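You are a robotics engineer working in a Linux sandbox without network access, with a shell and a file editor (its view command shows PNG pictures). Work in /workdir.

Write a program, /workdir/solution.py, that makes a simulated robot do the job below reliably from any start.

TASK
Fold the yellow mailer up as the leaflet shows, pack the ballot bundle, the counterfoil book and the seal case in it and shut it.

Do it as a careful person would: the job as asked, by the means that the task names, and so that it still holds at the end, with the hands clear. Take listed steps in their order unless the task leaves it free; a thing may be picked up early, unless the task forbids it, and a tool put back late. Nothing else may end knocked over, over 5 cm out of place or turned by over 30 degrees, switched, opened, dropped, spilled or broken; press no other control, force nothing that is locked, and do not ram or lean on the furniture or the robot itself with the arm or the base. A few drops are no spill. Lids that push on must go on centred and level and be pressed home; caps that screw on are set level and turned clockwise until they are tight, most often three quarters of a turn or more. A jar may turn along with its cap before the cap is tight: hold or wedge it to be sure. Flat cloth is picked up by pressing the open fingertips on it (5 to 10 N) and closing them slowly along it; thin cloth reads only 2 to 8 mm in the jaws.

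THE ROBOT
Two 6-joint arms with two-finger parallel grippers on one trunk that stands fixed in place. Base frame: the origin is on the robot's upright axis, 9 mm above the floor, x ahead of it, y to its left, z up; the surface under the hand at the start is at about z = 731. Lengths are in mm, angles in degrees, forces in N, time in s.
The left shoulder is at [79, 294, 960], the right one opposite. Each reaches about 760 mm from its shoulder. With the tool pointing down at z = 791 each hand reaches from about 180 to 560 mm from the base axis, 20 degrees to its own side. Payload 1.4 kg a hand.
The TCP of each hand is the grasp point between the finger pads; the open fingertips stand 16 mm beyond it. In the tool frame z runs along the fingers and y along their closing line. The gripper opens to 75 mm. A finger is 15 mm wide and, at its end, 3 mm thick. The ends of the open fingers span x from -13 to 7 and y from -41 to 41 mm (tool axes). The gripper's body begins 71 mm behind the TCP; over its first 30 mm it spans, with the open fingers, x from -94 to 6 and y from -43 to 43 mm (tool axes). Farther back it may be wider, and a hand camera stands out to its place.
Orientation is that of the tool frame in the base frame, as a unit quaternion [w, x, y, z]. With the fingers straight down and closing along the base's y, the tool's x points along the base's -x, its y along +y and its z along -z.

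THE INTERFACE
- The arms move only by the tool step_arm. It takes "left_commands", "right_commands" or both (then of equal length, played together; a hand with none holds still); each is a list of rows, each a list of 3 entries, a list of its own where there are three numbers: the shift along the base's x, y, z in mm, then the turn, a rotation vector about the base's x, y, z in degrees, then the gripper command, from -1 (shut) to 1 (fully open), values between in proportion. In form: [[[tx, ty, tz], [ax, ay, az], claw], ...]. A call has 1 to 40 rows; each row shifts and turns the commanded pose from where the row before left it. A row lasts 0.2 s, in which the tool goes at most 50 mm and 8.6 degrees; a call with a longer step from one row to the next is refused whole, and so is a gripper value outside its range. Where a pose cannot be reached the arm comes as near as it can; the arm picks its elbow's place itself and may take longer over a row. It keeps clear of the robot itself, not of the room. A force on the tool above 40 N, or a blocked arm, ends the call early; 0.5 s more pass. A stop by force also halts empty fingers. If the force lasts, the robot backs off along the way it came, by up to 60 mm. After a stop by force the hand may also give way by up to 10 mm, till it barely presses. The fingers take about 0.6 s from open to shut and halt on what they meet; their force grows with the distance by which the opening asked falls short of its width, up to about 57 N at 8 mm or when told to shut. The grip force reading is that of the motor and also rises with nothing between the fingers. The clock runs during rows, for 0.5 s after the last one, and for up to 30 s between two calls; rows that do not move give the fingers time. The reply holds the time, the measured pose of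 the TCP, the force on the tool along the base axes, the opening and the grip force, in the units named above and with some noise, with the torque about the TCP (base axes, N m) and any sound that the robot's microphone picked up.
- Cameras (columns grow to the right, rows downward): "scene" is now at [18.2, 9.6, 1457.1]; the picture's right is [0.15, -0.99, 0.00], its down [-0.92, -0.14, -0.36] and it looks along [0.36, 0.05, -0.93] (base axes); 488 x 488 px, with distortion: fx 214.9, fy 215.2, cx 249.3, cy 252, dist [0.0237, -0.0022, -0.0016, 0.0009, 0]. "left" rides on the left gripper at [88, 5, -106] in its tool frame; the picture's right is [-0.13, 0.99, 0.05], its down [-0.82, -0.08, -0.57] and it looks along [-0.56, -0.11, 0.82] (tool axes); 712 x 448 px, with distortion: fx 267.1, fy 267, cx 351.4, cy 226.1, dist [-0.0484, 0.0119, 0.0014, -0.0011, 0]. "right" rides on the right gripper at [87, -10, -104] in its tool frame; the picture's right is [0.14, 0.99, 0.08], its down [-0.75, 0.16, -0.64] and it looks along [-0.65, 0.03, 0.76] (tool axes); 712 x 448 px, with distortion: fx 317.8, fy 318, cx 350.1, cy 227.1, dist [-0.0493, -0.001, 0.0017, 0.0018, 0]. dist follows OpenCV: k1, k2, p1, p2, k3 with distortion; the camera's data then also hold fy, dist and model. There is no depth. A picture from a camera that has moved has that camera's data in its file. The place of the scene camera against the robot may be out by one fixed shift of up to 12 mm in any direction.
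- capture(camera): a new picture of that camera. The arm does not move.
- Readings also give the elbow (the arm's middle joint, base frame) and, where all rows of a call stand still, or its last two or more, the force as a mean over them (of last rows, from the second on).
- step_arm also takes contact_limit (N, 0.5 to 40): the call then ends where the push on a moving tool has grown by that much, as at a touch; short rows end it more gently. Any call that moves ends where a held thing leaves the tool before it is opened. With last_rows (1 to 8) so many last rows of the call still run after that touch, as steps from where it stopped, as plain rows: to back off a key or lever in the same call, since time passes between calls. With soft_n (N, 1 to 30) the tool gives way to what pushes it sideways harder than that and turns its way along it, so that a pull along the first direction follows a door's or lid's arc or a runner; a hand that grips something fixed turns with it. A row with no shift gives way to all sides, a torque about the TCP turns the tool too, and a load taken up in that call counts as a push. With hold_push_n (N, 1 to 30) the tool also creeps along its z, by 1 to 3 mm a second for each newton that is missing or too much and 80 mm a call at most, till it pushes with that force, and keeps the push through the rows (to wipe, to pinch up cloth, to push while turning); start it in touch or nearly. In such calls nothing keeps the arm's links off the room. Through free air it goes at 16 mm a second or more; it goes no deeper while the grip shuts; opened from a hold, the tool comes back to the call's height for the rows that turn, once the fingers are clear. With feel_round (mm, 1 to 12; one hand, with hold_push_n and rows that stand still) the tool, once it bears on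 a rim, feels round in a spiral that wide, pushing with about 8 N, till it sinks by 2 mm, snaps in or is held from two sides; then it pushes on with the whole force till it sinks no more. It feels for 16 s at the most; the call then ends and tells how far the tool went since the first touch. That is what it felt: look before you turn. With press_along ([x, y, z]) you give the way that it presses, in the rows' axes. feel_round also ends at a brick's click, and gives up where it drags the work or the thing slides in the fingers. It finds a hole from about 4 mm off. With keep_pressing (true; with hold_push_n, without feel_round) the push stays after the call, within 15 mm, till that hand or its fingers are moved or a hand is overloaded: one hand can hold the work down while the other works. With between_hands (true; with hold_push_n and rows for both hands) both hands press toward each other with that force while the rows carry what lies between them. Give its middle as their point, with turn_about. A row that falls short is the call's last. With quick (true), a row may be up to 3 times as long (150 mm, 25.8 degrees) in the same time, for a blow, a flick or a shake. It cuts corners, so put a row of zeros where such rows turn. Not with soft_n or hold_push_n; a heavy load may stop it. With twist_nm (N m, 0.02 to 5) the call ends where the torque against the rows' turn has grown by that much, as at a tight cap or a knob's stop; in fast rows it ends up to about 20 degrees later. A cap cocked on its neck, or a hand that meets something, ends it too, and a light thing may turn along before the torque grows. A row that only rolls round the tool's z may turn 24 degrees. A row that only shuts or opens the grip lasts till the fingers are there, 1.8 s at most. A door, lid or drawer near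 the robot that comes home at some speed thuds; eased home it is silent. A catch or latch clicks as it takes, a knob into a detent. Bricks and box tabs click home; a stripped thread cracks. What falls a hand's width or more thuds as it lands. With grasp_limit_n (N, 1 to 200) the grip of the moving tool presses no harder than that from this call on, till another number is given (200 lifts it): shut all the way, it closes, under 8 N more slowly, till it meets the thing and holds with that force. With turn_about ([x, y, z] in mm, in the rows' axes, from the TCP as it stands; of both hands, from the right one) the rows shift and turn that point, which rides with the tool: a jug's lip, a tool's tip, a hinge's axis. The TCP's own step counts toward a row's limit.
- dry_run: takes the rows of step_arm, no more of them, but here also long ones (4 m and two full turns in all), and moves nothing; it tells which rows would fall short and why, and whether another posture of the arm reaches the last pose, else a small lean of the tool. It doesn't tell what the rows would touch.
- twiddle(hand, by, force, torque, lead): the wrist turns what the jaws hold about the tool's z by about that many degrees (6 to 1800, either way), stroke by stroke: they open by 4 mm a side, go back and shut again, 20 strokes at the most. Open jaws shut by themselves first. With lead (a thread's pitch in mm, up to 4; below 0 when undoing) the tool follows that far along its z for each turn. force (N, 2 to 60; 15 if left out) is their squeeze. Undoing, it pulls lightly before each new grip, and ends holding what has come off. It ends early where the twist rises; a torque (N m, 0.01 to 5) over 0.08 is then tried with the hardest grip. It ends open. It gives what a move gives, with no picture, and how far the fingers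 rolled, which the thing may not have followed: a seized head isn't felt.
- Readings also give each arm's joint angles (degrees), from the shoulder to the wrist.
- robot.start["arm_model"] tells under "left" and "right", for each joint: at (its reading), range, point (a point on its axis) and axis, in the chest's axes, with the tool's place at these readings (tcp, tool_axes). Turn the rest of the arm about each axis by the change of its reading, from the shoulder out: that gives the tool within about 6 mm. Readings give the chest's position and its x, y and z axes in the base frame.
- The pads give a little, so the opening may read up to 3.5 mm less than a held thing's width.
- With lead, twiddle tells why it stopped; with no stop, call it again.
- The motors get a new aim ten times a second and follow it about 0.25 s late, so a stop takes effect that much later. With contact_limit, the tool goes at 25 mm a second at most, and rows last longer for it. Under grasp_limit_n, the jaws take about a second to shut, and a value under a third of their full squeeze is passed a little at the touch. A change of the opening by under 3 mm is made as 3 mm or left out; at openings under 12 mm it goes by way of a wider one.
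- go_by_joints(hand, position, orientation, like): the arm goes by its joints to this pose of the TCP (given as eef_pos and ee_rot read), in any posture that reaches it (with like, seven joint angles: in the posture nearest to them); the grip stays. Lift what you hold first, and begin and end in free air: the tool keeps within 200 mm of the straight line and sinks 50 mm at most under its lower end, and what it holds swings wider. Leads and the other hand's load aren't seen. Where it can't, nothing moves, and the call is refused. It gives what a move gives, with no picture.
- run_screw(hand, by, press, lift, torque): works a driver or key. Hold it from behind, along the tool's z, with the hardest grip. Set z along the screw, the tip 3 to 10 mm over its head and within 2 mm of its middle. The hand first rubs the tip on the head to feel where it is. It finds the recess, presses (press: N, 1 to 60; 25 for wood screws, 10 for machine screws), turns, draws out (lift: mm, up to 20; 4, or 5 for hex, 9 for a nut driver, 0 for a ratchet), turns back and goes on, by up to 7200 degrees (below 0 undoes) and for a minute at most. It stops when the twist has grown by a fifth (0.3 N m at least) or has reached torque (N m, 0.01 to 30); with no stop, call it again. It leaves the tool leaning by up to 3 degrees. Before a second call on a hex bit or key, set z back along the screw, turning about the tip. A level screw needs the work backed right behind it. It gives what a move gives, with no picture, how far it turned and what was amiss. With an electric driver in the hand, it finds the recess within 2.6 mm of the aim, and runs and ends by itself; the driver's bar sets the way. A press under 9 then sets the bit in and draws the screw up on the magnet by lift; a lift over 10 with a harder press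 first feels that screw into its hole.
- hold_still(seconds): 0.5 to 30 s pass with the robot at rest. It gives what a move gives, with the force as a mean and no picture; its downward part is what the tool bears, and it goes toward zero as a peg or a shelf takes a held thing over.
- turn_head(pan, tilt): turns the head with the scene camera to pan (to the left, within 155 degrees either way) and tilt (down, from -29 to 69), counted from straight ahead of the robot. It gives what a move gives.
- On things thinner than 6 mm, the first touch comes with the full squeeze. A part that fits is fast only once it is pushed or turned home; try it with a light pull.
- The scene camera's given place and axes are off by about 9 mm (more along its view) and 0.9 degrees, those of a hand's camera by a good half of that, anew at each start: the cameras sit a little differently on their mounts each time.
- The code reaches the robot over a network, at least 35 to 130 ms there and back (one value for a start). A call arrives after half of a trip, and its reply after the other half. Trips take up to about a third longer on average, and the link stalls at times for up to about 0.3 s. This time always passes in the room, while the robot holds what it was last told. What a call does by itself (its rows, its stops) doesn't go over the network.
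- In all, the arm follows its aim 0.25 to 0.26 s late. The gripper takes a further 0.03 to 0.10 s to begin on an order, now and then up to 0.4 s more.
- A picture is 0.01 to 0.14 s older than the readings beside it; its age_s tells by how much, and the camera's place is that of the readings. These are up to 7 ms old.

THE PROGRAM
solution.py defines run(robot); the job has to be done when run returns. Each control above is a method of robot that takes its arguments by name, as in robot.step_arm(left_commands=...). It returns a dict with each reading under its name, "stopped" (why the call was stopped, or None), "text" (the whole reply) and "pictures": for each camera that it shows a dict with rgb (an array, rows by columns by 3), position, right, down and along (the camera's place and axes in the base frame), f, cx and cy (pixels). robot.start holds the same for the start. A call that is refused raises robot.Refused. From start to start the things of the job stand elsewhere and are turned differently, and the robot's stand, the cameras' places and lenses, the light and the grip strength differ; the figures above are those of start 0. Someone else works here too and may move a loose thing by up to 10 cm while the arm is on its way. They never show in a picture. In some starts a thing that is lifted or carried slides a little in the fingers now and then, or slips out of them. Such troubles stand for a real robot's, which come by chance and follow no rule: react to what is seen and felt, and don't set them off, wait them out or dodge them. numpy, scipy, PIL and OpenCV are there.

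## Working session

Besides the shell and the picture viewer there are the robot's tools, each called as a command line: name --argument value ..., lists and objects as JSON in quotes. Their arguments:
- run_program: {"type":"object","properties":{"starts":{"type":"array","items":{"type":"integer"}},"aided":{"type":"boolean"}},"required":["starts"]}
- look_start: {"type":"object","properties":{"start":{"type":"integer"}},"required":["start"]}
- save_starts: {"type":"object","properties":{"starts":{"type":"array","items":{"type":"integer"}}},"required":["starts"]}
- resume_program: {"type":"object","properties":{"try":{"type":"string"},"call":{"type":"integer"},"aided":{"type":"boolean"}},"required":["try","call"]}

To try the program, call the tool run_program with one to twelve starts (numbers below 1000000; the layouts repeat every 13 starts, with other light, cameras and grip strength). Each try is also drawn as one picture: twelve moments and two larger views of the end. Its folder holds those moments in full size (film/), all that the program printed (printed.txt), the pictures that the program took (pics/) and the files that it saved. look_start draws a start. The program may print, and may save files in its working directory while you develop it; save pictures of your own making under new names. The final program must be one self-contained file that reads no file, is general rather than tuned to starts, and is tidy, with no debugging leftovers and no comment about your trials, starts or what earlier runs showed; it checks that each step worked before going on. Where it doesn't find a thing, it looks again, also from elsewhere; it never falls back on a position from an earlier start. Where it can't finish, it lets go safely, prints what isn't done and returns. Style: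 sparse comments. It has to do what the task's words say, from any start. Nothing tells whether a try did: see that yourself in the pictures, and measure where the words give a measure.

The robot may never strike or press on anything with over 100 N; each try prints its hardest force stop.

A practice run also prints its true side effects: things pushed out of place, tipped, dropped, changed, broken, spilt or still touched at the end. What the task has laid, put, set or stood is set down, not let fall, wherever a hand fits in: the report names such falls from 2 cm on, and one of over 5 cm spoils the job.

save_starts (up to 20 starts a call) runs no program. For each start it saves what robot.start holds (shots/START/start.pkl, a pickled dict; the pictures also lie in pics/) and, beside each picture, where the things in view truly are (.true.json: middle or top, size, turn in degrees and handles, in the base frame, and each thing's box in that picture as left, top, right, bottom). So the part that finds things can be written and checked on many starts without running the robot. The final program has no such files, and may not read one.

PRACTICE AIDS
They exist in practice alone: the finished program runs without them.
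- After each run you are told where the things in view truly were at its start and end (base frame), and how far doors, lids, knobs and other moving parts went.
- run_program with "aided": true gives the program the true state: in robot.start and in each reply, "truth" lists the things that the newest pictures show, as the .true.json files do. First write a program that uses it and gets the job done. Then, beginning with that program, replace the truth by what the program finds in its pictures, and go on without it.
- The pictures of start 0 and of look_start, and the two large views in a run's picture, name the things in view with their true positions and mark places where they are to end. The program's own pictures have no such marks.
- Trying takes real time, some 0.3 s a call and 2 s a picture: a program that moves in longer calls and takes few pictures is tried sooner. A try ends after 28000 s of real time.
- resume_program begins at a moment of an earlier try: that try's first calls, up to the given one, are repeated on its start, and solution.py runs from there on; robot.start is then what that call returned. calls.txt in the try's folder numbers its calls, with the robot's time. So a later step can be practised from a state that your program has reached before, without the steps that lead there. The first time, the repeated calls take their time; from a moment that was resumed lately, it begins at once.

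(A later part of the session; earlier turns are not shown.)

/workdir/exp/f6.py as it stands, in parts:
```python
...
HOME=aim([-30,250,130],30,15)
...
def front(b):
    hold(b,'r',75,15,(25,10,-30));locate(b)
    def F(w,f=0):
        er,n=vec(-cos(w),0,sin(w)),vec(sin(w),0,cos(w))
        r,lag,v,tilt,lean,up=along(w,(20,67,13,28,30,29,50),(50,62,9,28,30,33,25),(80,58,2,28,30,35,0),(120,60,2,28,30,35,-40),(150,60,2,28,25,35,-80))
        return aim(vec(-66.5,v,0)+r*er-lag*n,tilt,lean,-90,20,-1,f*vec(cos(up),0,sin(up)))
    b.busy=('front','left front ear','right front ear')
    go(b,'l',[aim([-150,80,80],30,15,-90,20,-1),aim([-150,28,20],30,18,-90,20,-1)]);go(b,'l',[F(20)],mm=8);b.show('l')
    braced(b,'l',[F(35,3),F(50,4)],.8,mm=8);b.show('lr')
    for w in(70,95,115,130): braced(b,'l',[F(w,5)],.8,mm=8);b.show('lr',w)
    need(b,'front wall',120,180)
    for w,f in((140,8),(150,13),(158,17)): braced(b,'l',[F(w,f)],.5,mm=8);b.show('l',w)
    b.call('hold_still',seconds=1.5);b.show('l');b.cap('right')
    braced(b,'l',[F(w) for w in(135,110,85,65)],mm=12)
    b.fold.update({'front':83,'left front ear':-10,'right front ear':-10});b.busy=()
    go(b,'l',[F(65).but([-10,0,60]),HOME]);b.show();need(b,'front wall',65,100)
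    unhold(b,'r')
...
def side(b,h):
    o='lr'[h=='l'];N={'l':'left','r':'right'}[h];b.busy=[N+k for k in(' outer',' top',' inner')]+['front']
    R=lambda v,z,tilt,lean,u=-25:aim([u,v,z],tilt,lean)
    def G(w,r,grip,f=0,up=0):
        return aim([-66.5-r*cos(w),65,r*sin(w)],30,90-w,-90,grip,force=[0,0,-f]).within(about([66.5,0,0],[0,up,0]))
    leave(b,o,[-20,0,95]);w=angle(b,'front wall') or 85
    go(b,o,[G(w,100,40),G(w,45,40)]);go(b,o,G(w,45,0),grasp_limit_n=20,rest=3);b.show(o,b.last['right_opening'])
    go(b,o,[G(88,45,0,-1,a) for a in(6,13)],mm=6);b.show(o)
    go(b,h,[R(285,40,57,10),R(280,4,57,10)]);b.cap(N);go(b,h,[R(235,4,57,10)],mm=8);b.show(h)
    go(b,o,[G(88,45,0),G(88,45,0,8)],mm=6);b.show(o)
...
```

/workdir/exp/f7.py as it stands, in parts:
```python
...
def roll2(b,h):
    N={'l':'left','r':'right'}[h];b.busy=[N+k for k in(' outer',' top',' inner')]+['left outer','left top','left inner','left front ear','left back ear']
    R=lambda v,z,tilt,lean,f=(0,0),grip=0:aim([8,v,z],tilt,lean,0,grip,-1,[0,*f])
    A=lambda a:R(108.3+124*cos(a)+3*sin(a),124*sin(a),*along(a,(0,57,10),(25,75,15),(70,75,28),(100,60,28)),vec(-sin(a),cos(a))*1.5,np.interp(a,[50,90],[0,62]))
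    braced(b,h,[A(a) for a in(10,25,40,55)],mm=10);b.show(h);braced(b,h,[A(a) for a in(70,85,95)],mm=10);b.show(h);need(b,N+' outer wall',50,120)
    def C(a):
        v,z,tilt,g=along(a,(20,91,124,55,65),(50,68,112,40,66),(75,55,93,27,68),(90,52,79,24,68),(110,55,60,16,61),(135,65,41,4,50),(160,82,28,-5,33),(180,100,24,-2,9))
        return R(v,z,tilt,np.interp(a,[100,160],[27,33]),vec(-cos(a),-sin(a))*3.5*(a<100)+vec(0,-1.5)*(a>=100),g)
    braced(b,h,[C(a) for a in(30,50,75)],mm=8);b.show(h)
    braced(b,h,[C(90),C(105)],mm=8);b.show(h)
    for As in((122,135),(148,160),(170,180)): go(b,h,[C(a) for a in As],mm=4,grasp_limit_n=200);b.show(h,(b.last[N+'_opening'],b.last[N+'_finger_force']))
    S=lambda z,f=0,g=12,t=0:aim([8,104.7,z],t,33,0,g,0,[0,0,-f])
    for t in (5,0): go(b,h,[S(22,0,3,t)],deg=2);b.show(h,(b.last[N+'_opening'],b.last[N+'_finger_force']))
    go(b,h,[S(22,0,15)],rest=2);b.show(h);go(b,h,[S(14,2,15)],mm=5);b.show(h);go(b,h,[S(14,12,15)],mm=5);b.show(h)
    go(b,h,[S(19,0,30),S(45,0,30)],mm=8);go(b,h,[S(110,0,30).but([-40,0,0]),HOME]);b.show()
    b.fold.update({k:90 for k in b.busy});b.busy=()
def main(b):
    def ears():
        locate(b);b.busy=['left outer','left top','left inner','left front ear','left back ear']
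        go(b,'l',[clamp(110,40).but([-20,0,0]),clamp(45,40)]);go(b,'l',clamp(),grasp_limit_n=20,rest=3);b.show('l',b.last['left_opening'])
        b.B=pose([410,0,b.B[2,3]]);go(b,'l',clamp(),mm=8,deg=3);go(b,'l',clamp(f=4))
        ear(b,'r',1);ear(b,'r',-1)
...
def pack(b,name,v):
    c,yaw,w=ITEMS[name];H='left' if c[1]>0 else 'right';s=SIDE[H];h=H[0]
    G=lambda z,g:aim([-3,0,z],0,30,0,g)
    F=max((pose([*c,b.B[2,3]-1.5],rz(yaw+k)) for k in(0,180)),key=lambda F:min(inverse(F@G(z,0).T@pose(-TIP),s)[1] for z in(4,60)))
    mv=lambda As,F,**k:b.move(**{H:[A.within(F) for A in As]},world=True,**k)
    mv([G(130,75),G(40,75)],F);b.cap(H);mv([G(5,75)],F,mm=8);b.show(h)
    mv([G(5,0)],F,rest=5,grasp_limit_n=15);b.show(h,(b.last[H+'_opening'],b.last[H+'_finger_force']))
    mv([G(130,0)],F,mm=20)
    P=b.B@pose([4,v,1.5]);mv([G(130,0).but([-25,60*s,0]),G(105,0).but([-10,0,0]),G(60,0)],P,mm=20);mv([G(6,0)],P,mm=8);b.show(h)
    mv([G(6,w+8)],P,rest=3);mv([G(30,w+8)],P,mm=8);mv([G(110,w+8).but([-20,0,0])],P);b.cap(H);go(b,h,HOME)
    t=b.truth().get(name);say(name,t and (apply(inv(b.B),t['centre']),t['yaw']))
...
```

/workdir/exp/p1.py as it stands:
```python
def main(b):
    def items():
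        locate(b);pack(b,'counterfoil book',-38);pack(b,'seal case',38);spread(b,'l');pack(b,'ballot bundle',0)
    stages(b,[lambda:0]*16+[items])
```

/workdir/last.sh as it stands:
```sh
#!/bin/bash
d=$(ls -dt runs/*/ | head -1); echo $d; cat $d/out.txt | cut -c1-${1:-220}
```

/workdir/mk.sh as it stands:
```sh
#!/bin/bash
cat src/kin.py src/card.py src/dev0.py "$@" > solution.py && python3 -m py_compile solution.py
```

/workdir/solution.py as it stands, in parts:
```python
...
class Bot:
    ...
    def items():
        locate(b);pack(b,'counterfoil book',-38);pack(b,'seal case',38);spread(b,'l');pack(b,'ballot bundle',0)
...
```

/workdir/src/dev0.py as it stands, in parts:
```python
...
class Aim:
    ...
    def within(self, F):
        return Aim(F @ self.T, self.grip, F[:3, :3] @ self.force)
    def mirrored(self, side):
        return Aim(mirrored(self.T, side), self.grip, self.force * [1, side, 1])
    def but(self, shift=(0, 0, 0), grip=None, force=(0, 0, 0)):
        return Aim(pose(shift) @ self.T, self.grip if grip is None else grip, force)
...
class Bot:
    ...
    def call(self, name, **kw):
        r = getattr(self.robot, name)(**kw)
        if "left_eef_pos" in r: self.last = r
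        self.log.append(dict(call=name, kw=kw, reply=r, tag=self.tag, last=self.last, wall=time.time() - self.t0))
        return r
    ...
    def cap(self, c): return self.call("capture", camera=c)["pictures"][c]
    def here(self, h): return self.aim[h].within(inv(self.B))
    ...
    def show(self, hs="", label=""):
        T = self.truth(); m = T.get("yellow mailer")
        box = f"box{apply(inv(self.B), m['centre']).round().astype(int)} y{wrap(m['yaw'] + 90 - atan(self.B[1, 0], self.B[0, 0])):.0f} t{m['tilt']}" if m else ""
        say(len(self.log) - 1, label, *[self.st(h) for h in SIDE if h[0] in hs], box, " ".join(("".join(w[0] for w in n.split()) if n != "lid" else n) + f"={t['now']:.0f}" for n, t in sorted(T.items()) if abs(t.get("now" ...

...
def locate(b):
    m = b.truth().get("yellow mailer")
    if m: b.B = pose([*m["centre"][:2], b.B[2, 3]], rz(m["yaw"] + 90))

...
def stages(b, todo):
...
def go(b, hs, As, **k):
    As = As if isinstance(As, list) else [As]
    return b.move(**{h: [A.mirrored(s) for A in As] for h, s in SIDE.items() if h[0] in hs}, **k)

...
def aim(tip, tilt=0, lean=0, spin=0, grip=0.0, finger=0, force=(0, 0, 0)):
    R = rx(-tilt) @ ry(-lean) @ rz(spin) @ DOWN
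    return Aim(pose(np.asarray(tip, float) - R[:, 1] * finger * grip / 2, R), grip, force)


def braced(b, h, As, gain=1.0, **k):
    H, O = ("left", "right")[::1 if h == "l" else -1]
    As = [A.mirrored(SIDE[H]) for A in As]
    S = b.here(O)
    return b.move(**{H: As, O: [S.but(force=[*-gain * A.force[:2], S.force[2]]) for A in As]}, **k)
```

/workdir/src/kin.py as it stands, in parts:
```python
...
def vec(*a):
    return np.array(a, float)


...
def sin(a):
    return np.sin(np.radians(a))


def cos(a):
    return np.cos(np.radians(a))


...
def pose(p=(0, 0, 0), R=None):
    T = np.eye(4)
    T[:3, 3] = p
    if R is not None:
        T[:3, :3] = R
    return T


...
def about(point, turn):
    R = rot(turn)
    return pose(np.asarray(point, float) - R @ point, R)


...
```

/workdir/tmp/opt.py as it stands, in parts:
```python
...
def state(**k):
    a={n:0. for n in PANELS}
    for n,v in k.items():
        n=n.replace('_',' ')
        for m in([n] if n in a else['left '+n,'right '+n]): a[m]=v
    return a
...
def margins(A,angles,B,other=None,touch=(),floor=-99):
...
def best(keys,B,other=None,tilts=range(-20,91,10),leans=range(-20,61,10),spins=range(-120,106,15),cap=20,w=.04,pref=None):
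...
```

resume_program --try "060_start0" --call 217 --aided true

```text
start 0: the program ran to its end; ended at 531 s after 41 calls; force stops 0; side effects: none; picture: runs/061_start0/film.png
truly, at the start (base frame, mm): yellow mailer middle [376.0, -17.0, 733.0], turned -98.0 degrees; ballot bundle middle [529.0, 334.0, 739.0], turned 98.0 degrees; yellow mailer inside top [380.0, -18.0, 734.0], turned -98.0 degrees; counterfoil book middle [549.0, -268.0, 739.0], turned 46.0 degrees; seal case middle [283.0, 393.0, 739.0], turned 85.0 degrees; yellow mailer left inner wall middle [406.0, 205.0, 733.0], turned to 0.0 degrees (shut 90.0, open 0.0); yellow mailer left wall top middle [401.0, 166.0, 733.0], turned to 0.0 degrees (shut 90.0, open 0.0); yellow mailer left front ear middle [294.0, 130.0, 733.0], turned to -0.0 degrees (shut 90.0, open 0.0); yellow mailer left outer wall middle [396.0, 126.0, 733.0], turned to 0.0 degrees (shut 90.0, open 0.0); yellow mailer left back ear middle [495.0, 103.0, 733.0], turned to 0.0 degrees (shut 90.0, open 0.0); yellow mailer front wall middle [275.0, -4.0, 733.0], turned to 0.0 degrees (shut 90.0, open 0.0); yellow mailer right inner wall middle [347.0, -240.0, 733.0], turned to 0.0 degrees (shut 90.0, open 0.0); yellow mailer right wall top middle [352.0, -201.0, 733.0], turned to 0.0 degrees (shut 90.0, open 0.0); yellow mailer back wall middle [479.0, -31.0, 733.0], turned to 0.0 degrees (shut 90.0, open 0.0); yellow mailer left lid wing middle [596.0, 79.0, 733.0], turned to 0.0 degrees (shut 90.0, open 0.0); yellow mailer right outer wall middle [357.0, -161.0, 733.0], turned to -0.0 degrees (shut 90.0, open 0.0)
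truly, at the end (base frame, mm): yellow mailer middle [549.0, -107.0, 742.0], turned -41.0 degrees; ballot bundle middle [529.0, 334.0, 739.0], turned 98.0 degrees; yellow mailer inside top [551.0, -104.0, 744.0], turned -41.0 degrees; counterfoil book middle [497.0, 12.0, 739.0], turned -14.0 degrees; seal case middle [448.0, 95.0, 739.0], turned 6.0 degrees; yellow mailer front wall middle [504.0, -160.0, 774.0], turned to 89.5 degrees (shut 90.0, open 0.0); yellow mailer left front ear middle [446.0, -68.0, 781.0], turned to 89.6 degrees (shut 90.0, open 0.0); yellow mailer left wall top middle [470.0, -43.0, 821.0], turned to 85.9 degrees (shut 90.0, open 0.0); yellow mailer left inner wall middle [473.0, -43.0, 785.0], turned to 93.5 degrees (shut 90.0, open 0.0); yellow mailer left outer wall middle [467.0, -38.0, 784.0], turned to 89.6 degrees (shut 90.0, open 0.0); yellow mailer right wall top middle [627.0, -182.0, 809.0], turned to 93.1 degrees (shut 90.0, open 0.0); yellow mailer lid middle [587.0, -75.0, 882.0], turned to 9.2 degrees (shut 90.0, open 0.0); yellow mailer right inner wall middle [624.0, -177.0, 773.0], turned to 86.4 degrees (shut 90.0, open 0.0); yellow mailer left lid wing middle [489.0, 0.0, 887.0], turned to 18.3 degrees (shut 90.0, open 0.0); yellow mailer tuck flap middle [577.0, -93.0, 978.0], turned to -0.1 degrees (shut 90.0, open 0.0); yellow mailer right outer wall middle [630.0, -182.0, 773.0], turned to 89.6 degrees (shut 90.0, open 0.0)
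truly, parts that move: yellow mailer left inner wall turns from 90 (shut) to 0 (open) degrees: 0 at the start, 0 to 99.1 on the way, 93.5 at the end; yellow mailer left wall top turns from 90 (shut) to 0 (open) degrees: 0 at the start, 0 to 85.9 on the way, 85.9 at the end; yellow mailer left front ear turns from 90 (shut) to 0 (open) degrees: -0 at the start, -0 to 89.9 on the way, 89.6 at the end; yellow mailer left outer wall turns from 90 (shut) to 0 (open) degrees: 0 at the start, 0 to 90.3 on the way, 89.6 at the end; yellow mailer left back ear turns from 90 (shut) to 0 (open) degrees: 0 at the start, 0 to 89.9 on the way, 89.6 at the end; yellow mailer front wall turns from 90 (shut) to 0 (open) degrees: 0 at the start, 0 to 89.5 on the way, 89.5 at the end; yellow mailer right inner wall turns from 90 (shut) to 0 (open) degrees: 0 at the start, 0 to 109.3 on the way, 86.4 at the end; yellow mailer right wall top turns from 90 (shut) to 0 (open) degrees: 0 at the start, 0 to 94.9 on the way, 93.1 at the end
```

```bash
cd /workdir && ./last.sh 110; python3 sheet.py 061 3 0.6 218
```

```text
runs/061_start0/
-- 16
220  r[ 132.  -272.3   -0.1] e[-3.9 -2.2 -3.6] F[-1 -1  4] box[0 0 0] y0 t0 lfe=90 liw=99 llw=19 low=90 lwt=81
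221 (45.6, 16.8) r[ 135.1 -272.6   -0.4] e[-0.8 -2.5 -3.9] F[ 0 -1  2] box[0 0 0] y0 t0 lfe=90 liw=99 llw=19 l
224  r[49.   5.4 71.4] e[48.  43.4 63.9] F[-2 -2 17] box[ 36 135   0] y-1 t0 bw=90 lfe=90 liw=99 llw=19 low=90
counterfoil book (array([55. ,  1. , 21.3]), -10.0)
232  l[-132.9  389.1    1.4] e[-4.6 -0.9 -2.1] F[0 0 2] box[ 31 127   0] y-8 t0 bw=90 fw=89 liw=99 llw=19 lwt=
233 (47.5, 15.0) l[-132.   389.1    0.6] e[-3.8 -1.  -2.9] F[0 0 1] box[ 31 127   0] y-8 t0 bw=90 fw=89 liw=99
236  l[42.4 11.6 66.4] e[ 41.4 -26.4  58.9] F[-5  2 20] box[ 33 125   4] y-8 t2 bw=90 fw=89 liw=99 lwt=81 lid=
seal case (array([31. , 28. , 67.3]), -11.0)
248  l[154.1 343.9  49.5] e[36.5  7.  46. ] F[ 0  2 12] box[ 43 181  17] y-15 t8 bw=90 fw=90 liw=99 llw=13 low
249 (33.8, 16.3) l[156.9 345.8  43.8] e[39.3  8.9 40.3] F[-1  2 11] box[ 43 184  24] y-16 t13 bw=89 fw=90 liw=
252  l[ 39.8 -11.8  63.6] e[ 38.8 -11.8  56.1] F[-3  3 16] box[ 169 -108   38] y64 t12 bw=89 fw=90 liw=99 llw=
ballot bundle (array([118. , 334. ,   6.3]), 98.0)
258 == mark t=531 box[ 138 -107    9] y49 t4 fw=90 liw=94 llw=18 low=90 lwt=86 lid=9 rfe=90 riw=86 row=90 rwt=
wall 80
runs/061_start0 (538, 1281, 3)
```

View /workdir/tmp/a.png

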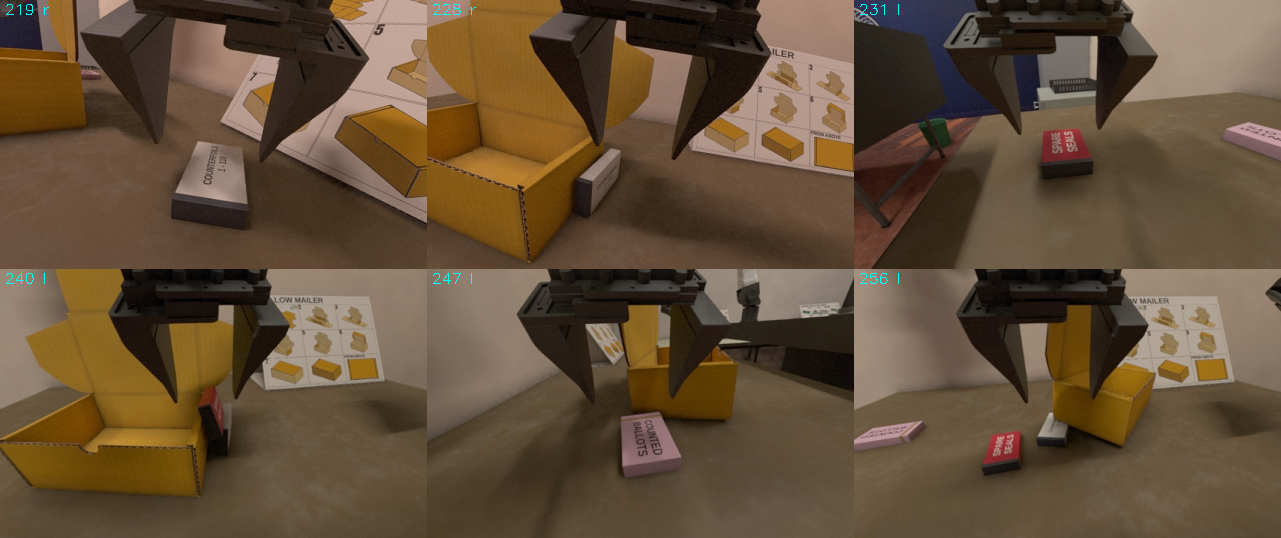

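```bash
cd /workdir && sed -i 's/mv(\[G(130,0).but(\[-25,60\*s,0\])/mv([G(130,0).but([-30,240*s,0]),G(130,0).but([-25,60*s,0])/; s/mv(\[G(5,75)\]/mv([G(6.5,75)]/; s/mv(\[G(5,0)\]/mv([G(6.5,0)]/' exp/f7.py && ./mk.sh exp/f6.py exp/f7.py exp/p1.py
```

```text
(no output)
```

resume_program --try "060_start0" --call 217 --aided true

```text
start 0: the program ran to its end; ended at 534 s after 41 calls; force stops 0; side effects: none; picture: runs/062_start0/film.png
truly, at the start (base frame, mm): yellow mailer middle [376.0, -17.0, 733.0], turned -98.0 degrees; ballot bundle middle [529.0, 334.0, 739.0], turned 98.0 degrees; yellow mailer inside top [380.0, -18.0, 734.0], turned -98.0 degrees; counterfoil book middle [549.0, -268.0, 739.0], turned 46.0 degrees; seal case middle [283.0, 393.0, 739.0], turned 85.0 degrees; yellow mailer left inner wall middle [406.0, 205.0, 733.0], turned to 0.0 degrees (shut 90.0, open 0.0); yellow mailer left wall top middle [401.0, 166.0, 733.0], turned to 0.0 degrees (shut 90.0, open 0.0); yellow mailer left front ear middle [294.0, 130.0, 733.0], turned to -0.0 degrees (shut 90.0, open 0.0); yellow mailer left outer wall middle [396.0, 126.0, 733.0], turned to 0.0 degrees (shut 90.0, open 0.0); yellow mailer left back ear middle [495.0, 103.0, 733.0], turned to 0.0 degrees (shut 90.0, open 0.0); yellow mailer front wall middle [275.0, -4.0, 733.0], turned to 0.0 degrees (shut 90.0, open 0.0); yellow mailer right inner wall middle [347.0, -240.0, 733.0], turned to 0.0 degrees (shut 90.0, open 0.0); yellow mailer right wall top middle [352.0, -201.0, 733.0], turned to 0.0 degrees (shut 90.0, open 0.0); yellow mailer back wall middle [479.0, -31.0, 733.0], turned to 0.0 degrees (shut 90.0, open 0.0); yellow mailer left lid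 wing middle [596.0, 79.0, 733.0], turned to 0.0 degrees (shut 90.0, open 0.0); yellow mailer right outer wall middle [357.0, -161.0, 733.0], turned to -0.0 degrees (shut 90.0, open 0.0)
truly, at the end (base frame, mm): yellow mailer middle [412.0, -1.0, 733.0], turned -90.0 degrees; ballot bundle middle [408.0, 3.0, 742.0], turned 180.0 degrees; yellow mailer inside top [416.0, -1.0, 734.0], turned -90.0 degrees; counterfoil book middle [410.0, -56.0, 742.0], turned 2.0 degrees; seal case middle [423.0, 68.0, 742.0], turned -7.0 degrees; yellow mailer right lid wing middle [476.0, -126.0, 871.0], turned to 1.4 degrees (shut 90.0, open 0.0); yellow mailer right wall top middle [412.0, -107.0, 806.0], turned to 86.7 degrees (shut 90.0, open 0.0); yellow mailer left lid wing middle [469.0, 121.0, 871.0], turned to 18.7 degrees (shut 90.0, open 0.0); yellow mailer left wall top middle [413.0, 104.0, 806.0], turned to 80.7 degrees (shut 90.0, open 0.0); yellow mailer right front ear middle [375.0, -106.0, 768.0], turned to 89.6 degrees (shut 90.0, open 0.0); yellow mailer right outer wall middle [412.0, -110.0, 770.0], turned to 89.6 degrees (shut 90.0, open 0.0); yellow mailer right inner wall middle [412.0, -103.0, 770.0], turned to 92.7 degrees (shut 90.0, open 0.0); yellow mailer left front ear middle [376.0, 104.0, 768.0], turned to 89.6 degrees (shut 90.0, open 0.0); yellow mailer left outer wall middle [413.0, 107.0, 770.0], turned to 89.7 degrees (shut 90.0, open 0.0); yellow mailer left inner wall middle [413.0, 100.0, 771.0], turned to 98.7 degrees (shut 90.0, open 0.0); yellow mailer left back ear middle [449.0, 103.0, 768.0], turned to 89.6 degrees (shut 90.0, open 0.0)
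truly, parts that move: yellow mailer left inner wall turns from 90 (shut) to 0 (open) degrees: 0 at the start, 0 to 98.7 on the way, 98.7 at the end; yellow mailer left wall top turns from 90 (shut) to 0 (open) degrees: 0 at the start, 0 to 80.7 on the way, 80.7 at the end; yellow mailer left front ear turns from 90 (shut) to 0 (open) degrees: -0 at the start, -0 to 89.6 on the way, 89.6 at the end; yellow mailer left outer wall turns from 90 (shut) to 0 (open) degrees: 0 at the start, 0 to 89.7 on the way, 89.7 at the end; yellow mailer left back ear turns from 90 (shut) to 0 (open) degrees: 0 at the start, 0 to 89.6 on the way, 89.6 at the end; yellow mailer front wall turns from 90 (shut) to 0 (open) degrees: 0 at the start, 0 to 89.3 on the way, 89.3 at the end; yellow mailer right inner wall turns from 90 (shut) to 0 (open) degrees: 0 at the start, 0 to 92.7 on the way, 92.7 at the end; yellow mailer right wall top turns from 90 (shut) to 0 (open) degrees: 0 at the start, 0 to 86.7 on the way, 86.7 at the end
```

```bash
cd /workdir && ./last.sh 100; python3 sheet.py 062 3 0.6 218
```

```text
runs/062_start0/
-- 16
220  r[ 131.8 -271.8    0. ] e[-4.1 -1.7 -5. ] F[ 0 -1  4] box[0 0 0] y0 t0 lfe=90 liw=99 llw=19 low
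221 (45.6, 13.6) r[ 134.5 -273.3   -0.4] e[-1.4 -3.2 -5.4] F[-1  0  1] box[0 0 0] y0 t0 lfe=90 liw=9
224  r[ -4.2 -42.8   5.9] e[-5.2 -4.8 -1.6] F[-1  0  4] box[0 1 0] y0 t0 bw=90 fw=89 lfe=90 liw=99 l
counterfoil book (array([ -4. , -44. ,   9.3]), 0.0)
232  l[-133.   388.6    2.5] e[-4.7 -1.4 -2.5] F[0 0 2] box[0 1 0] y0 t0 bw=90 fw=89 liw=99 low=90 r
233 (47.8, 14.1) l[-134.8  389.5    1.4] e[-6.5 -0.5 -3.6] F[0 0 2] box[0 1 0] y0 t0 bw=90 fw=89 liw
236  l[-1.3 40.   4.9] e[-2.3  2.  -2.6] F[0 0 2] box[0 1 0] y0 t0 bw=90 fw=89 liw=99 llw=19 low=90 
seal case (array([ 6. , 40. ,  9.3]), -2.0)
248  l[114.6 337.8   3.7] e[-3.   0.8 -1.3] F[ 1 -1  1] box[ 1 -1  0] y0 t0 fw=89 liw=99 llw=19 low=
249 (53.5, 13.7) l[113.4 338.2   0.9] e[-4.2  1.2 -4.1] F[-1  0  0] box[ 1 -1  0] y0 t0 fw=89 liw=99
252  l[-3.5  2.1  7.3] e[-4.5  2.1 -0.2] F[-1  1  3] box[ 1 -1  0] y0 t0 bw=90 fw=89 liw=99 low=90 l
ballot bundle (array([-3. ,  3. ,  9.3]), 180.0)
258 == mark t=534 box[ 1 -1  0] y0 t0 fw=89 lfe=90 liw=99 llw=19 low=90 lwt=81 rfe=90 riw=93 rlw=1 r
wall 73
runs/062_start0 (538, 1281, 3)
```

View /workdir/tmp/a.png

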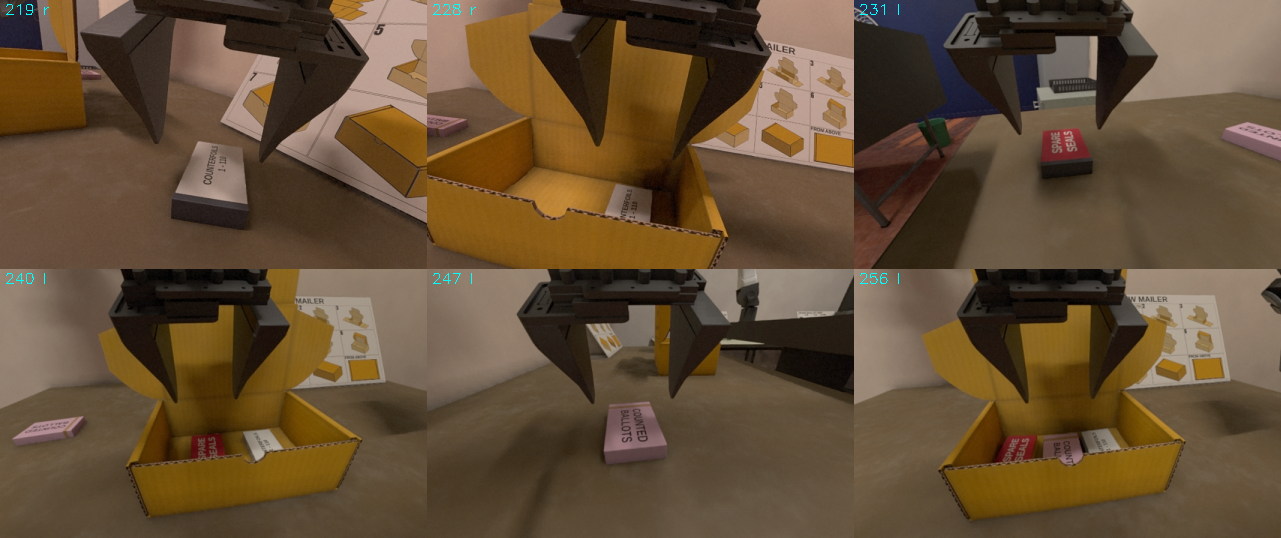

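```bash
cd /workdir && cat > tmp/o3.py <<'E'
exec(open('tmp/opt.py').read())
box=dict(front=90,back=90,front_ear=90,back_ear=90,outer=90,top=90,inner=90)
def W(e,phi,s=85,d=50):
    a,n=vec(-cos(phi),0,sin(phi)),vec(-sin(phi),0,-cos(phi))
    return vec(66.5,96.7,72.8)+s*a+d*(cos(e)*vec(0,1,0)+sin(e)*n)+3*(sin(e)*vec(0,1,0)-cos(e)*n)
for x in(410,):
    B=pose([x,0,735])
    best([dict(n=(e,p),p=W(e,p),a=state(**box,lid=90-p,wing=max(e,0),tuck=70),touch=('left wing',)) for e,p in((-25,90),(0,90),(30,78),(60,82),(100,88),(100,65),(95,38))],B,tilts=range(30,91,10),leans=range(-30,41,10))
E
python3 tmp/o3.py
```

```text
(-25, 90) [ 90. 141. 158.] [50  0 90] {}
(0, 90) [ 70. 147. 158.] [ 50 -10  90] {'ik': 17, 'finger/left wing': 11}
(30, 78) [ 27. 142. 151.] [ 50 -10  90] {}
(60, 82) [ 13. 124. 151.] [ 50 -10  90] {}
(100, 88) [ 14.  91. 156.] [ 50 -10  90] {}
(100, 65) [-15.  91. 129.] [ 50 -10  90] {}
(95, 38) [-31.  95.  86.] [40  0 90] {'finger/left outer': 19, 'finger/left top': 19, 'finger/left wing': 17}
```

```bash
cd /workdir && cat >> exp/f7.py <<'E'
def W(e,phi,f=0,s=85,d=50,o=(50,-5,85)):
    a,n=vec(-cos(phi),0,sin(phi)),vec(-sin(phi),0,-cos(phi));m=sin(e)*vec(0,1,0)-cos(e)*n
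    return aim(vec(66.5,96.7,72.8)+s*a+d*(cos(e)*vec(0,1,0)+sin(e)*n)+4*m,*o,force=[0,-f,-min(2.5,(90-phi)/15)])
def wings(b):
    locate(b);go(b,'lr',[W(-25,90).but([-60,80,0]),W(-25,90).but([0,50,0]),W(-25,90)]);b.show('lr')
    for k in((0,90,0),(25,78,1),(50,80,2),(75,86,2.5),(100,88,2.5),(100,70,2.5),(97,55,2.5),(94,40,2.5)):
        go(b,'lr',W(*k),mm=8);b.show('lr',k)
        if k[1] in(88,40): b.cap('scene')
    go(b,'lr',[W(94,40).but([0,15,5]),W(94,40).but([0,70,20])],mm=10);b.show();go(b,'lr',HOME);b.cap('left');b.show()
E
cat > exp/p1.py <<'E'
def main(b):
    stages(b,[lambda:0]*17+[lambda:wings(b)])
E
./mk.sh exp/f6.py exp/f7.py exp/p1.py
cat > lid.sh <<'E'
#!/bin/bash
./last.sh 400 | sed -E 's/ (fw|bw|[lr](be|fe|iw|ow|wt))=[-0-9]+//g'
E
chmod +x lid.sh
```

```text
(no output)
```

resume_program --try "062_start0" --call 258 --aided true

```text
start 0: the program ran to its end; ended at 556 s after 15 calls; force stops 0; side effects: none; picture: runs/063_start0/film.png
truly, at the start (base frame, mm): yellow mailer middle [376.0, -17.0, 733.0], turned -98.0 degrees; ballot bundle middle [529.0, 334.0, 739.0], turned 98.0 degrees; yellow mailer inside top [380.0, -18.0, 734.0], turned -98.0 degrees; counterfoil book middle [549.0, -268.0, 739.0], turned 46.0 degrees; seal case middle [283.0, 393.0, 739.0], turned 85.0 degrees; yellow mailer left inner wall middle [406.0, 205.0, 733.0], turned to 0.0 degrees (shut 90.0, open 0.0); yellow mailer left wall top middle [401.0, 166.0, 733.0], turned to 0.0 degrees (shut 90.0, open 0.0); yellow mailer left front ear middle [294.0, 130.0, 733.0], turned to -0.0 degrees (shut 90.0, open 0.0); yellow mailer left outer wall middle [396.0, 126.0, 733.0], turned to 0.0 degrees (shut 90.0, open 0.0); yellow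 mailer left back ear middle [495.0, 103.0, 733.0], turned to 0.0 degrees (shut 90.0, open 0.0); yellow mailer front wall middle [275.0, -4.0, 733.0], turned to 0.0 degrees (shut 90.0, open 0.0); yellow mailer right inner wall middle [347.0, -240.0, 733.0], turned to 0.0 degrees (shut 90.0, open 0.0); yellow mailer right wall top middle [352.0, -201.0, 733.0], turned to 0.0 degrees (shut 90.0, open 0.0); yellow mailer back wall middle [479.0, -31.0, 733.0], turned to 0.0 degrees (shut 90.0, open 0.0); yellow mailer left lid wing middle [596.0, 79.0, 733.0], turned to 0.0 degrees (shut 90.0, open 0.0); yellow mailer right outer wall middle [357.0, -161.0, 733.0], turned to -0.0 degrees (shut 90.0, open 0.0)
truly, at the end (base frame, mm): yellow mailer middle [305.0, -18.0, 733.0], turned -97.0 degrees; ballot bundle middle [305.0, -16.0, 742.0], turned 174.0 degrees; yellow mailer inside top [309.0, -18.0, 734.0], turned -97.0 degrees; counterfoil book middle [302.0, -76.0, 742.0], turned -3.0 degrees; seal case middle [328.0, 50.0, 742.0], turned -13.0 degrees; yellow mailer right lid wing middle [347.0, -149.0, 871.0], turned to 1.4 degrees (shut 90.0, open 0.0); yellow mailer left lid wing middle [366.0, 98.0, 870.0], turned to 22.9 degrees (shut 90.0, open 0.0); yellow mailer right wall top middle [292.0, -122.0, 806.0], turned to 86.7 degrees (shut 90.0, open 0.0); yellow mailer right back ear middle [328.0, -127.0, 767.0], turned to 89.6 degrees (shut 90.0, open 0.0); yellow mailer right outer wall middle [292.0, -126.0, 770.0], turned to 89.6 degrees (shut 90.0, open 0.0); yellow mailer right inner wall middle [293.0, -119.0, 770.0], turned to 92.7 degrees (shut 90.0, open 0.0); yellow mailer left wall top middle [317.0, 86.0, 806.0], turned to 80.8 degrees (shut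 90.0, open 0.0); yellow mailer left outer wall middle [318.0, 90.0, 770.0], turned to 89.7 degrees (shut 90.0, open 0.0); yellow mailer left back ear middle [353.0, 82.0, 767.0], turned to 89.6 degrees (shut 90.0, open 0.0); yellow mailer left inner wall middle [317.0, 83.0, 771.0], turned to 98.6 degrees (shut 90.0, open 0.0); yellow mailer lid middle [362.0, -25.0, 870.0], turned to 5.2 degrees (shut 90.0, open 0.0)
truly, parts that move: yellow mailer left inner wall turns from 90 (shut) to 0 (open) degrees: 0 at the start, 0 to 98.7 on the way, 98.6 at the end; yellow mailer left wall top turns from 90 (shut) to 0 (open) degrees: 0 at the start, 0 to 80.8 on the way, 80.8 at the end; yellow mailer left front ear turns from 90 (shut) to 0 (open) degrees: -0 at the start, -0 to 89.6 on the way, 89.6 at the end; yellow mailer left outer wall turns from 90 (shut) to 0 (open) degrees: 0 at the start, 0 to 89.7 on the way, 89.7 at the end; yellow mailer left back ear turns from 90 (shut) to 0 (open) degrees: 0 at the start, 0 to 89.6 on the way, 89.6 at the end; yellow mailer front wall turns from 90 (shut) to 0 (open) degrees: 0 at the start, 0 to 89.3 on the way, 89.3 at the end; yellow mailer right inner wall turns from 90 (shut) to 0 (open) degrees: 0 at the start, 0 to 92.7 on the way, 92.7 at the end; yellow mailer right wall top turns from 90 (shut) to 0 (open) degrees: 0 at the start, 0 to 86.7 on the way, 86.7 at the end
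```

```bash
cd /workdir && ./lid.sh; python3 sheet.py 063 3 0.6 259
```

```text
runs/063_start0/
-- 17
259  l[ 88.8 141.3 153.9] e[-2.5  0.9 -3.9] F[ 2  0 -1] r[  86.2 -143.5  150.2] e[-5.1 -3.2 -7.6] F[3 0 0] box[0 0 0] y0 t0 llw=19 rlw=1
260 (0, 90, 0) l[ 68.3 146.9 156.4] e[-2.2  0.2 -1.4] F[4 2 0] r[  67.2 -149.7  150.5] e[-3.3 -3.  -7.3] F[3 0 0] box[0 0 0] y0 t0 llw=19 rlw=1
261 (25, 78, 1) l[ 30.  143.8 149.9] e[-1.7  0.1 -2.4] F[2 1 0] r[  30.  -145.2  145.2] e[-1.7 -1.5 -7.1] F[ 4 -1 -1] box[-19  -1   0] y-4 t0 llw=25 lid=5 rlw=3
262 (50, 80, 2) l[ 15.3 129.2 148.9] e[-1.2 -2.7 -1.4] F[2 1 0] r[  12.7 -130.8  145.1] e[-3.9  1.1 -5.2] F[ 2 -1  0] box[-38  -3   0] y-5 t0 llw=28 lid=5 rlw=2
263 (75, 86, 2.5) l[ 11.8 110.2 154.9] e[-1.6 -3.3  0.6] F[2 0 0] r[   8.9 -111.1  150.6] e[-4.6  2.4 -3.7] F[ 2 -1 -1] box[-49  -9   0] y-4 t0 llw=26 lid=3 rlw=2
264 (100, 88, 2.5) l[ 11.3  88.6 157.2] e[-2.3 -3.3  1.2] F[2 0 0] r[  9.4 -89.3 152.8] e[-4.2  2.7 -3.2] F[ 3 -1  0] box[-56 -16   0] y-4 t0 llw=24 lid=3 rlw=2
266 (100, 70, 2.5) l[-10.7  88.5 136.8] e[-1.2 -3.4  1.2] F[ 3  1 -1] r[-12.7 -90.9 133.3] e[-3.2  1.  -2.3] F[ 3 -1  1] box[-71 -17   0] y-3 t0 llw=24 lid=8 rlw=3
267 (97, 55, 2.5) l[-24.6  91.3 112.3] e[-1.3 -3.2 -1.4] F[0 1 2] r[-23.8 -90.4 127.1] e[-0.5  4.2 13.4] F[ 1 -5 12] box[-79 -17   0] y0 t0 llw=24 lid=14 rlw=10
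268 (94, 40, 2.5) l[-33.6  94.7  85.5] e[-2.8 -2.5 -3.5] F[-1  0  1] r[-35.8 -98.6  78.7] e[ -5.   -1.4 -10.3] F[ 1 -1  0] box[-104  -17    0] y-6 t0 llw=25 lid=8 rlw=6
270  box[-107  -17    0] y-7 t0 llw=23 lid=5 rlw=1
272  box[-107  -17    0] y-7 t0 llw=23 rlw=1
273 == mark t=556 box[-107  -17    0] y-7 t0 llw=23 rlw=1
wall 28
runs/063_start0 (269, 1281, 3)
```

View /workdir/tmp/a.png

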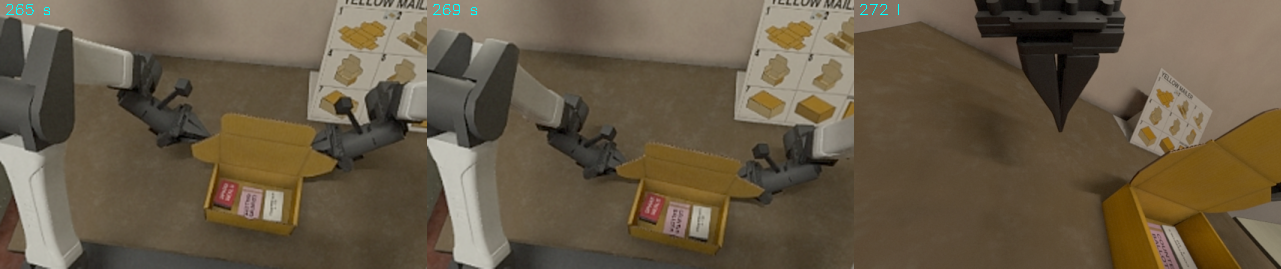

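```bash
cd /workdir && cat > tmp/o3.py <<'E'
exec(open('tmp/opt.py').read())
box=dict(front=90,back=90,front_ear=90,back_ear=90,outer=90,top=90,inner=90)
def TK(lid,a,tilt,v=30):
    A=aim([66.5,v,202.2+42],tilt,0,-90)
    return A.within(about([66.5,0,72.8],[0,-lid,0])@about([66.5,0,202.2],[0,-a,0]))
O=aim([-25,104.7,35],0,30).mirrored(-1)
f=lambda m:{k:round(v) for k,v in m.items() if v<20 and 'tuck' not in k}
for x in(370,410):
  B=pose([x,0,735])
  for tilt in(10,30):
    print(x,tilt,[f(margins(TK(l,a,tilt),state(**box,lid=l,tuck=a),B,O)) for l,a in((0,0),(0,45),(-10,90),(-25,115),(-25,130),(-25,145))])
def WG(e,tilt,lean,spin,s=80):
    g=np.interp(e,[90,120,150,175],[66,56,36,8])
    return aim([66.5-50*sin(e),96.7+50*cos(e),72.8+s],tilt,lean,spin,g,1 if spin>0 else -1)
for x in(370,410):
  B=pose([x,0,735])
  for o in((50,0,90),(65,0,90),(65,10,90),(65,0,-90),(80,0,-90),(80,10,-90)):
    print(x,o,[{k:round(v) for k,v in margins(WG(e,*o),state(**box,left_wing=max(e,0),tuck=55),B,O).items() if v<15 and 'wing' not in k and 'lid' not in k} for e in(-25,0,45,90,135,175)])
E
python3 tmp/o3.py
```

```text
370 10 [{'ik': -22}, {'hands': 17}, {'hands': 8}, {'ik': 5, 'hands': 5}, {'ik': -42, 'hands': 2}, {'ik': -68, 'hands': 1, 'motor/front': -1}]
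370 30 [{}, {}, {}, {'ik': -6, 'hands': 13}, {'ik': -46, 'hands': 10}, {'ik': -68, 'hands': 12, 'motor/front': -1, 'motor/left front ear': -1, 'motor/left outer': 0, 'motor/left top': -1, 'motor/left inner': 1}]
410 10 [{'ik': -52}, {'hands': 17}, {'hands': 8}, {'ik': 12, 'hands': 5}, {'ik': -32, 'hands': 2}, {'ik': -57, 'hands': 1, 'motor/front': -1}]
410 30 [{'ik': 8}, {}, {}, {'ik': 1, 'hands': 13}, {'ik': -36, 'hands': 10}, {'ik': -58, 'hands': 12, 'motor/front': -1, 'motor/left front ear': -1, 'motor/left outer': 0, 'motor/left top': -1, 'motor/left inner': 1}]
370 (50, 0, 90) [{}, {}, {}, {}, {}, {'ik': 13, 'finger/tuck': 8, 'plate/tuck': 11}]
370 (65, 0, 90) [{}, {}, {}, {}, {'ik': 12}, {'ik': 6}]
370 (65, 10, 90) [{}, {}, {}, {'ik': 2}, {'ik': -14}, {'ik': -19}]
370 (65, 0, -90) [{}, {}, {}, {}, {'finger/tuck': 2}, {'finger/tuck': 2, 'plate/tuck': 3}]
370 (80, 0, -90) [{'ik': 12}, {'ik': 12}, {'ik': 12}, {'ik': 14}, {'finger/tuck': 13}, {'finger/tuck': 2}]
370 (80, 10, -90) [{}, {}, {}, {}, {'finger/tuck': 9}, {'finger/tuck': 2, 'plate/tuck': 13}]
410 (50, 0, 90) [{}, {}, {}, {}, {}, {'finger/tuck': 8, 'plate/tuck': 11}]
410 (65, 0, 90) [{}, {}, {}, {}, {'ik': 15}, {'ik': 9}]
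410 (65, 10, 90) [{}, {}, {}, {'ik': 3}, {'ik': -11}, {'ik': -16}]
410 (65, 0, -90) [{}, {}, {}, {}, {'finger/tuck': 2}, {'finger/tuck': 2, 'plate/tuck': 3}]
410 (80, 0, -90) [{'ik': 12}, {'ik': 12}, {'ik': 12}, {'ik': 13}, {'finger/tuck': 13}, {'finger/tuck': 2}]
410 (80, 10, -90) [{}, {}, {}, {}, {'finger/tuck': 9}, {'finger/tuck': 2, 'plate/tuck': 13}]
```

```bash
cd /workdir && cat >> exp/f7.py <<'E'
def TK(lid,a,g=0,f=0):
    return aim([66.5,40,202.2+36],28,0,-90,g).within(about([66.5,0,72.8],[0,-lid,0])@about([66.5,0,202.2],[0,-a,0])).but(force=[f,0,0])
def tuck(b):
    locate(b);CL=lambda z,g,f=0:aim([-22,104.7,z],0,30,0,g,0,[0,0,-f])
    go(b,'r',[CL(110,40).but([-20,0,0]),CL(38,40)]);go(b,'r',CL(38,0),grasp_limit_n=35,rest=3);go(b,'r',CL(38,0,5));b.show('r',b.last['right_opening'])
    go(b,'l',[TK(0,0,50).but([-60,190,20]),TK(0,0,50).but([0,90,50]),TK(0,0,50).but([0,30,50]),TK(0,0,50)]);go(b,'l',TK(0,0),grasp_limit_n=200,rest=3);b.show('l',b.last['left_opening'])
    for k in((0,25,0,1),(-3,50,0,2),(-10,80,0,2.5),(-18,100,0,3)): braced(b,'l',[TK(*k)],mm=8);b.show('l',k)
    braced(b,'l',[TK(-8,70),TK(0,38)],mm=8);go(b,'l',TK(0,38,30),rest=2);go(b,'l',TK(0,38,30).but([-28,10,40]));b.show()
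    def S(a,f=0):
        g=np.interp(a,[95,120,150,175],[70,56,34,11]);return aim([66.5-50*sin(a)+3*cos(a),40,202.2+50*cos(a)+2*sin(a)],28,0,-90,g,-1,[0,0,-f])
    go(b,'l',[S(20).but([0,0,35]),S(20)]);b.show('l')
    for a,f in((45,0),(70,2.5),(95,5),(120,5),(150,3),(175,1)): go(b,'l',[S(a,f)],mm=6);b.show('l',(a,b.last['left_opening']))
    b.call('hold_still',seconds=1.5);b.show();b.cap('right')
    go(b,'l',S(175).but(grip=60),rest=2);go(b,'l',[S(175).but([-10,20,75],60),S(175).but([-60,190,75],60),HOME]);b.show();b.cap('left')
def wing(b,h):
    H={'l':'left','r':'right'}[h]
    def S(e,f=0,lid=0):
        g=np.interp(e,[95,120,150,175],[70,54,32,11])
        return aim([66.5-47*sin(e)+3*cos(e),96.7+47*cos(e)+2*sin(e),152],55,-3,88,g,1,[-f*max(cos(e),0)*.7,-f*sin(e),0]).but([-lid,0,0],force=[-f*max(cos(e),0)*.7,-f*sin(e),0])
    go(b,h,[S(-25).but([-50,90,0]),S(-25).but([0,50,0]),S(-25)])
    for k in((0,0,0),(25,1.2,15),(50,2.4,15),(75,2.7,8),(95,2.8,0),(120,2.8,0),(150,2.8,0),(175,2.8,0)): braced(b,h,[S(*k)],mm=6);b.show(h,(k,b.last[H+'_opening']))
    b.call('hold_still',seconds=1.5);b.show()
    go(b,h,S(175).but(grip=60),rest=2);go(b,h,[S(175).but([-10,80,10],60),S(175).but([-60,170,0],60),HOME]);b.show();b.cap(H)
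def swap(b):
    locate(b);S=b.here('right').mirrored(-1)
    go(b,'r',[S.but(),S.but(grip=30),S.but([-15,0,50],30),S.but([-35,0,70],30),HOME])
    G=lambda z,g,f=0:aim([-66.5,55,z],35,0,-90,g,force=[0,0,-f])
    go(b,'l',[G(105,40).but([-10,20,0]),G(42,40)]);go(b,'l',G(42,0),rest=3);go(b,'l',G(42,0,5));b.show('l',b.last['left_opening'])
E
cat > exp/p1.py <<'E'
def main(b):
    stages(b,[lambda:0]*17+[lambda:tuck(b),lambda:wing(b,'l'),lambda:swap(b),lambda:wing(b,'r')])
E
./mk.sh exp/f6.py exp/f7.py exp/p1.py
```

```text
(no output)
```

resume_program --try "062_start0" --call 258 --aided true

```text
start 0: the program ran to its end; ended at 545 s after 7 calls; force stops 0; side effects: returns right side is still touched; returns right inner is still touched; picture: runs/064_start0/film.png
truly, at the start (base frame, mm): yellow mailer middle [376.0, -17.0, 733.0], turned -98.0 degrees; ballot bundle middle [529.0, 334.0, 739.0], turned 98.0 degrees; yellow mailer inside top [380.0, -18.0, 734.0], turned -98.0 degrees; counterfoil book middle [549.0, -268.0, 739.0], turned 46.0 degrees; seal case middle [283.0, 393.0, 739.0], turned 85.0 degrees; yellow mailer left inner wall middle [406.0, 205.0, 733.0], turned to 0.0 degrees (shut 90.0, open 0.0); yellow mailer left wall top middle [401.0, 166.0, 733.0], turned to 0.0 degrees (shut 90.0, open 0.0); yellow mailer left front ear middle [294.0, 130.0, 733.0], turned to -0.0 degrees (shut 90.0, open 0.0); yellow mailer left outer wall middle [396.0, 126.0, 733.0], turned to 0.0 degrees (shut 90.0, open 0.0); yellow mailer left back ear middle [495.0, 103.0, 733.0], turned to 0.0 degrees (shut 90.0, open 0.0); yellow mailer front wall middle [275.0, -4.0, 733.0], turned to 0.0 degrees (shut 90.0, open 0.0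); yellow mailer right inner wall middle [347.0, -240.0, 733.0], turned to 0.0 degrees (shut 90.0, open 0.0); yellow mailer right wall top middle [352.0, -201.0, 733.0], turned to 0.0 degrees (shut 90.0, open 0.0); yellow mailer back wall middle [479.0, -31.0, 733.0], turned to 0.0 degrees (shut 90.0, open 0.0); yellow mailer left lid wing middle [596.0, 79.0, 733.0], turned to 0.0 degrees (shut 90.0, open 0.0); yellow mailer right outer wall middle [357.0, -161.0, 733.0], turned to -0.0 degrees (shut 90.0, open 0.0)
truly, at the end (base frame, mm): yellow mailer middle [412.0, -4.0, 733.0], turned -90.0 degrees; ballot bundle middle [408.0, 1.0, 742.0], turned -180.0 degrees; yellow mailer inside top [416.0, -4.0, 734.0], turned -90.0 degrees; counterfoil book middle [410.0, -58.0, 742.0], turned 2.0 degrees; seal case middle [422.0, 67.0, 742.0], turned -6.0 degrees; yellow mailer right front ear middle [375.0, -109.0, 768.0], turned to 89.6 degrees (shut 90.0, open 0.0); yellow mailer right inner wall middle [412.0, -106.0, 770.0], turned to 93.6 degrees (shut 90.0, open 0.0); yellow mailer right outer wall middle [412.0, -113.0, 770.0], turned to 89.7 degrees (shut 90.0, open 0.0); yellow mailer right wall top middle [412.0, -109.0, 806.0], turned to 86.8 degrees (shut 90.0, open 0.0); yellow mailer right back ear middle [448.0, -109.0, 768.0], turned to 89.6 degrees (shut 90.0, open 0.0); yellow mailer front wall middle [345.0, -4.0, 769.0], turned to 89.4 degrees (shut 90.0, open 0.0); yellow mailer right lid wing middle [476.0, -129.0, 871.0], turned to 1.4 degrees (shut 90.0, open 0.0); yellow mailer back wall middle [478.0, -4.0, 769.0], turned to 90.5 degrees (shut 90.0, open 0.0); yellow mailer left lid wing middle [468.0, 119.0, 871.0], turned to 18.7 degrees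 (shut 90.0, open 0.0); yellow mailer lid middle [477.0, -4.0, 871.0], turned to 0.4 degrees (shut 90.0, open 0.0); yellow mailer tuck flap middle [475.0, -4.0, 969.0], turned to -0.1 degrees (shut 90.0, open 0.0)
truly, parts that move: yellow mailer left inner wall turns from 90 (shut) to 0 (open) degrees: 0 at the start, 0 to 98.7 on the way, 98.7 at the end; yellow mailer left wall top turns from 90 (shut) to 0 (open) degrees: 0 at the start, 0 to 80.7 on the way, 80.7 at the end; yellow mailer left front ear turns from 90 (shut) to 0 (open) degrees: -0 at the start, -0 to 89.6 on the way, 89.6 at the end; yellow mailer left outer wall turns from 90 (shut) to 0 (open) degrees: 0 at the start, 0 to 89.7 on the way, 89.7 at the end; yellow mailer left back ear turns from 90 (shut) to 0 (open) degrees: 0 at the start, 0 to 89.6 on the way, 89.6 at the end; yellow mailer front wall turns from 90 (shut) to 0 (open) degrees: 0 at the start, 0 to 89.4 on the way, 89.4 at the end; yellow mailer right inner wall turns from 90 (shut) to 0 (open) degrees: 0 at the start, 0 to 93.6 on the way, 93.6 at the end; yellow mailer right wall top turns from 90 (shut) to 0 (open) degrees: 0 at the start, 0 to 86.8 on the way, 86.8 at the end
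```

```bash
cd /workdir && ./lid.sh; python3 sheet.py 064 4 0.5 259
```

```text
runs/064_start0/
-- 17
261 8.9 r[ -28.5 -107.2   27.2] e[ -6.5  -2.5 -10.8] F[-1  0  6] box[ 0 -3  0] y0 t0 llw=19 rlw=1
!! reach 262 left [ 20.2  52.7  13.8 103.2  63.9 -67.4] -15
  >> 262  ['left hand out of reach, approached as far as the arm can: row 20 (row 20: joint 4 at its end (1 is at the shoulder); short by 13.0 mm and 0.0 degrees)']
265 HALT l[ 45.1 160.1 274.7] e[0. 0. 0.] F[2 0 1] r[ -28.5 -107.2   27.1] e[ -6.5  -2.5 -10.9] F[-2  1  5] box[ 0 -3  0] y0 t0 llw=19 rlw=1
wall 18
runs/064_start0 (224, 1424, 3)
```

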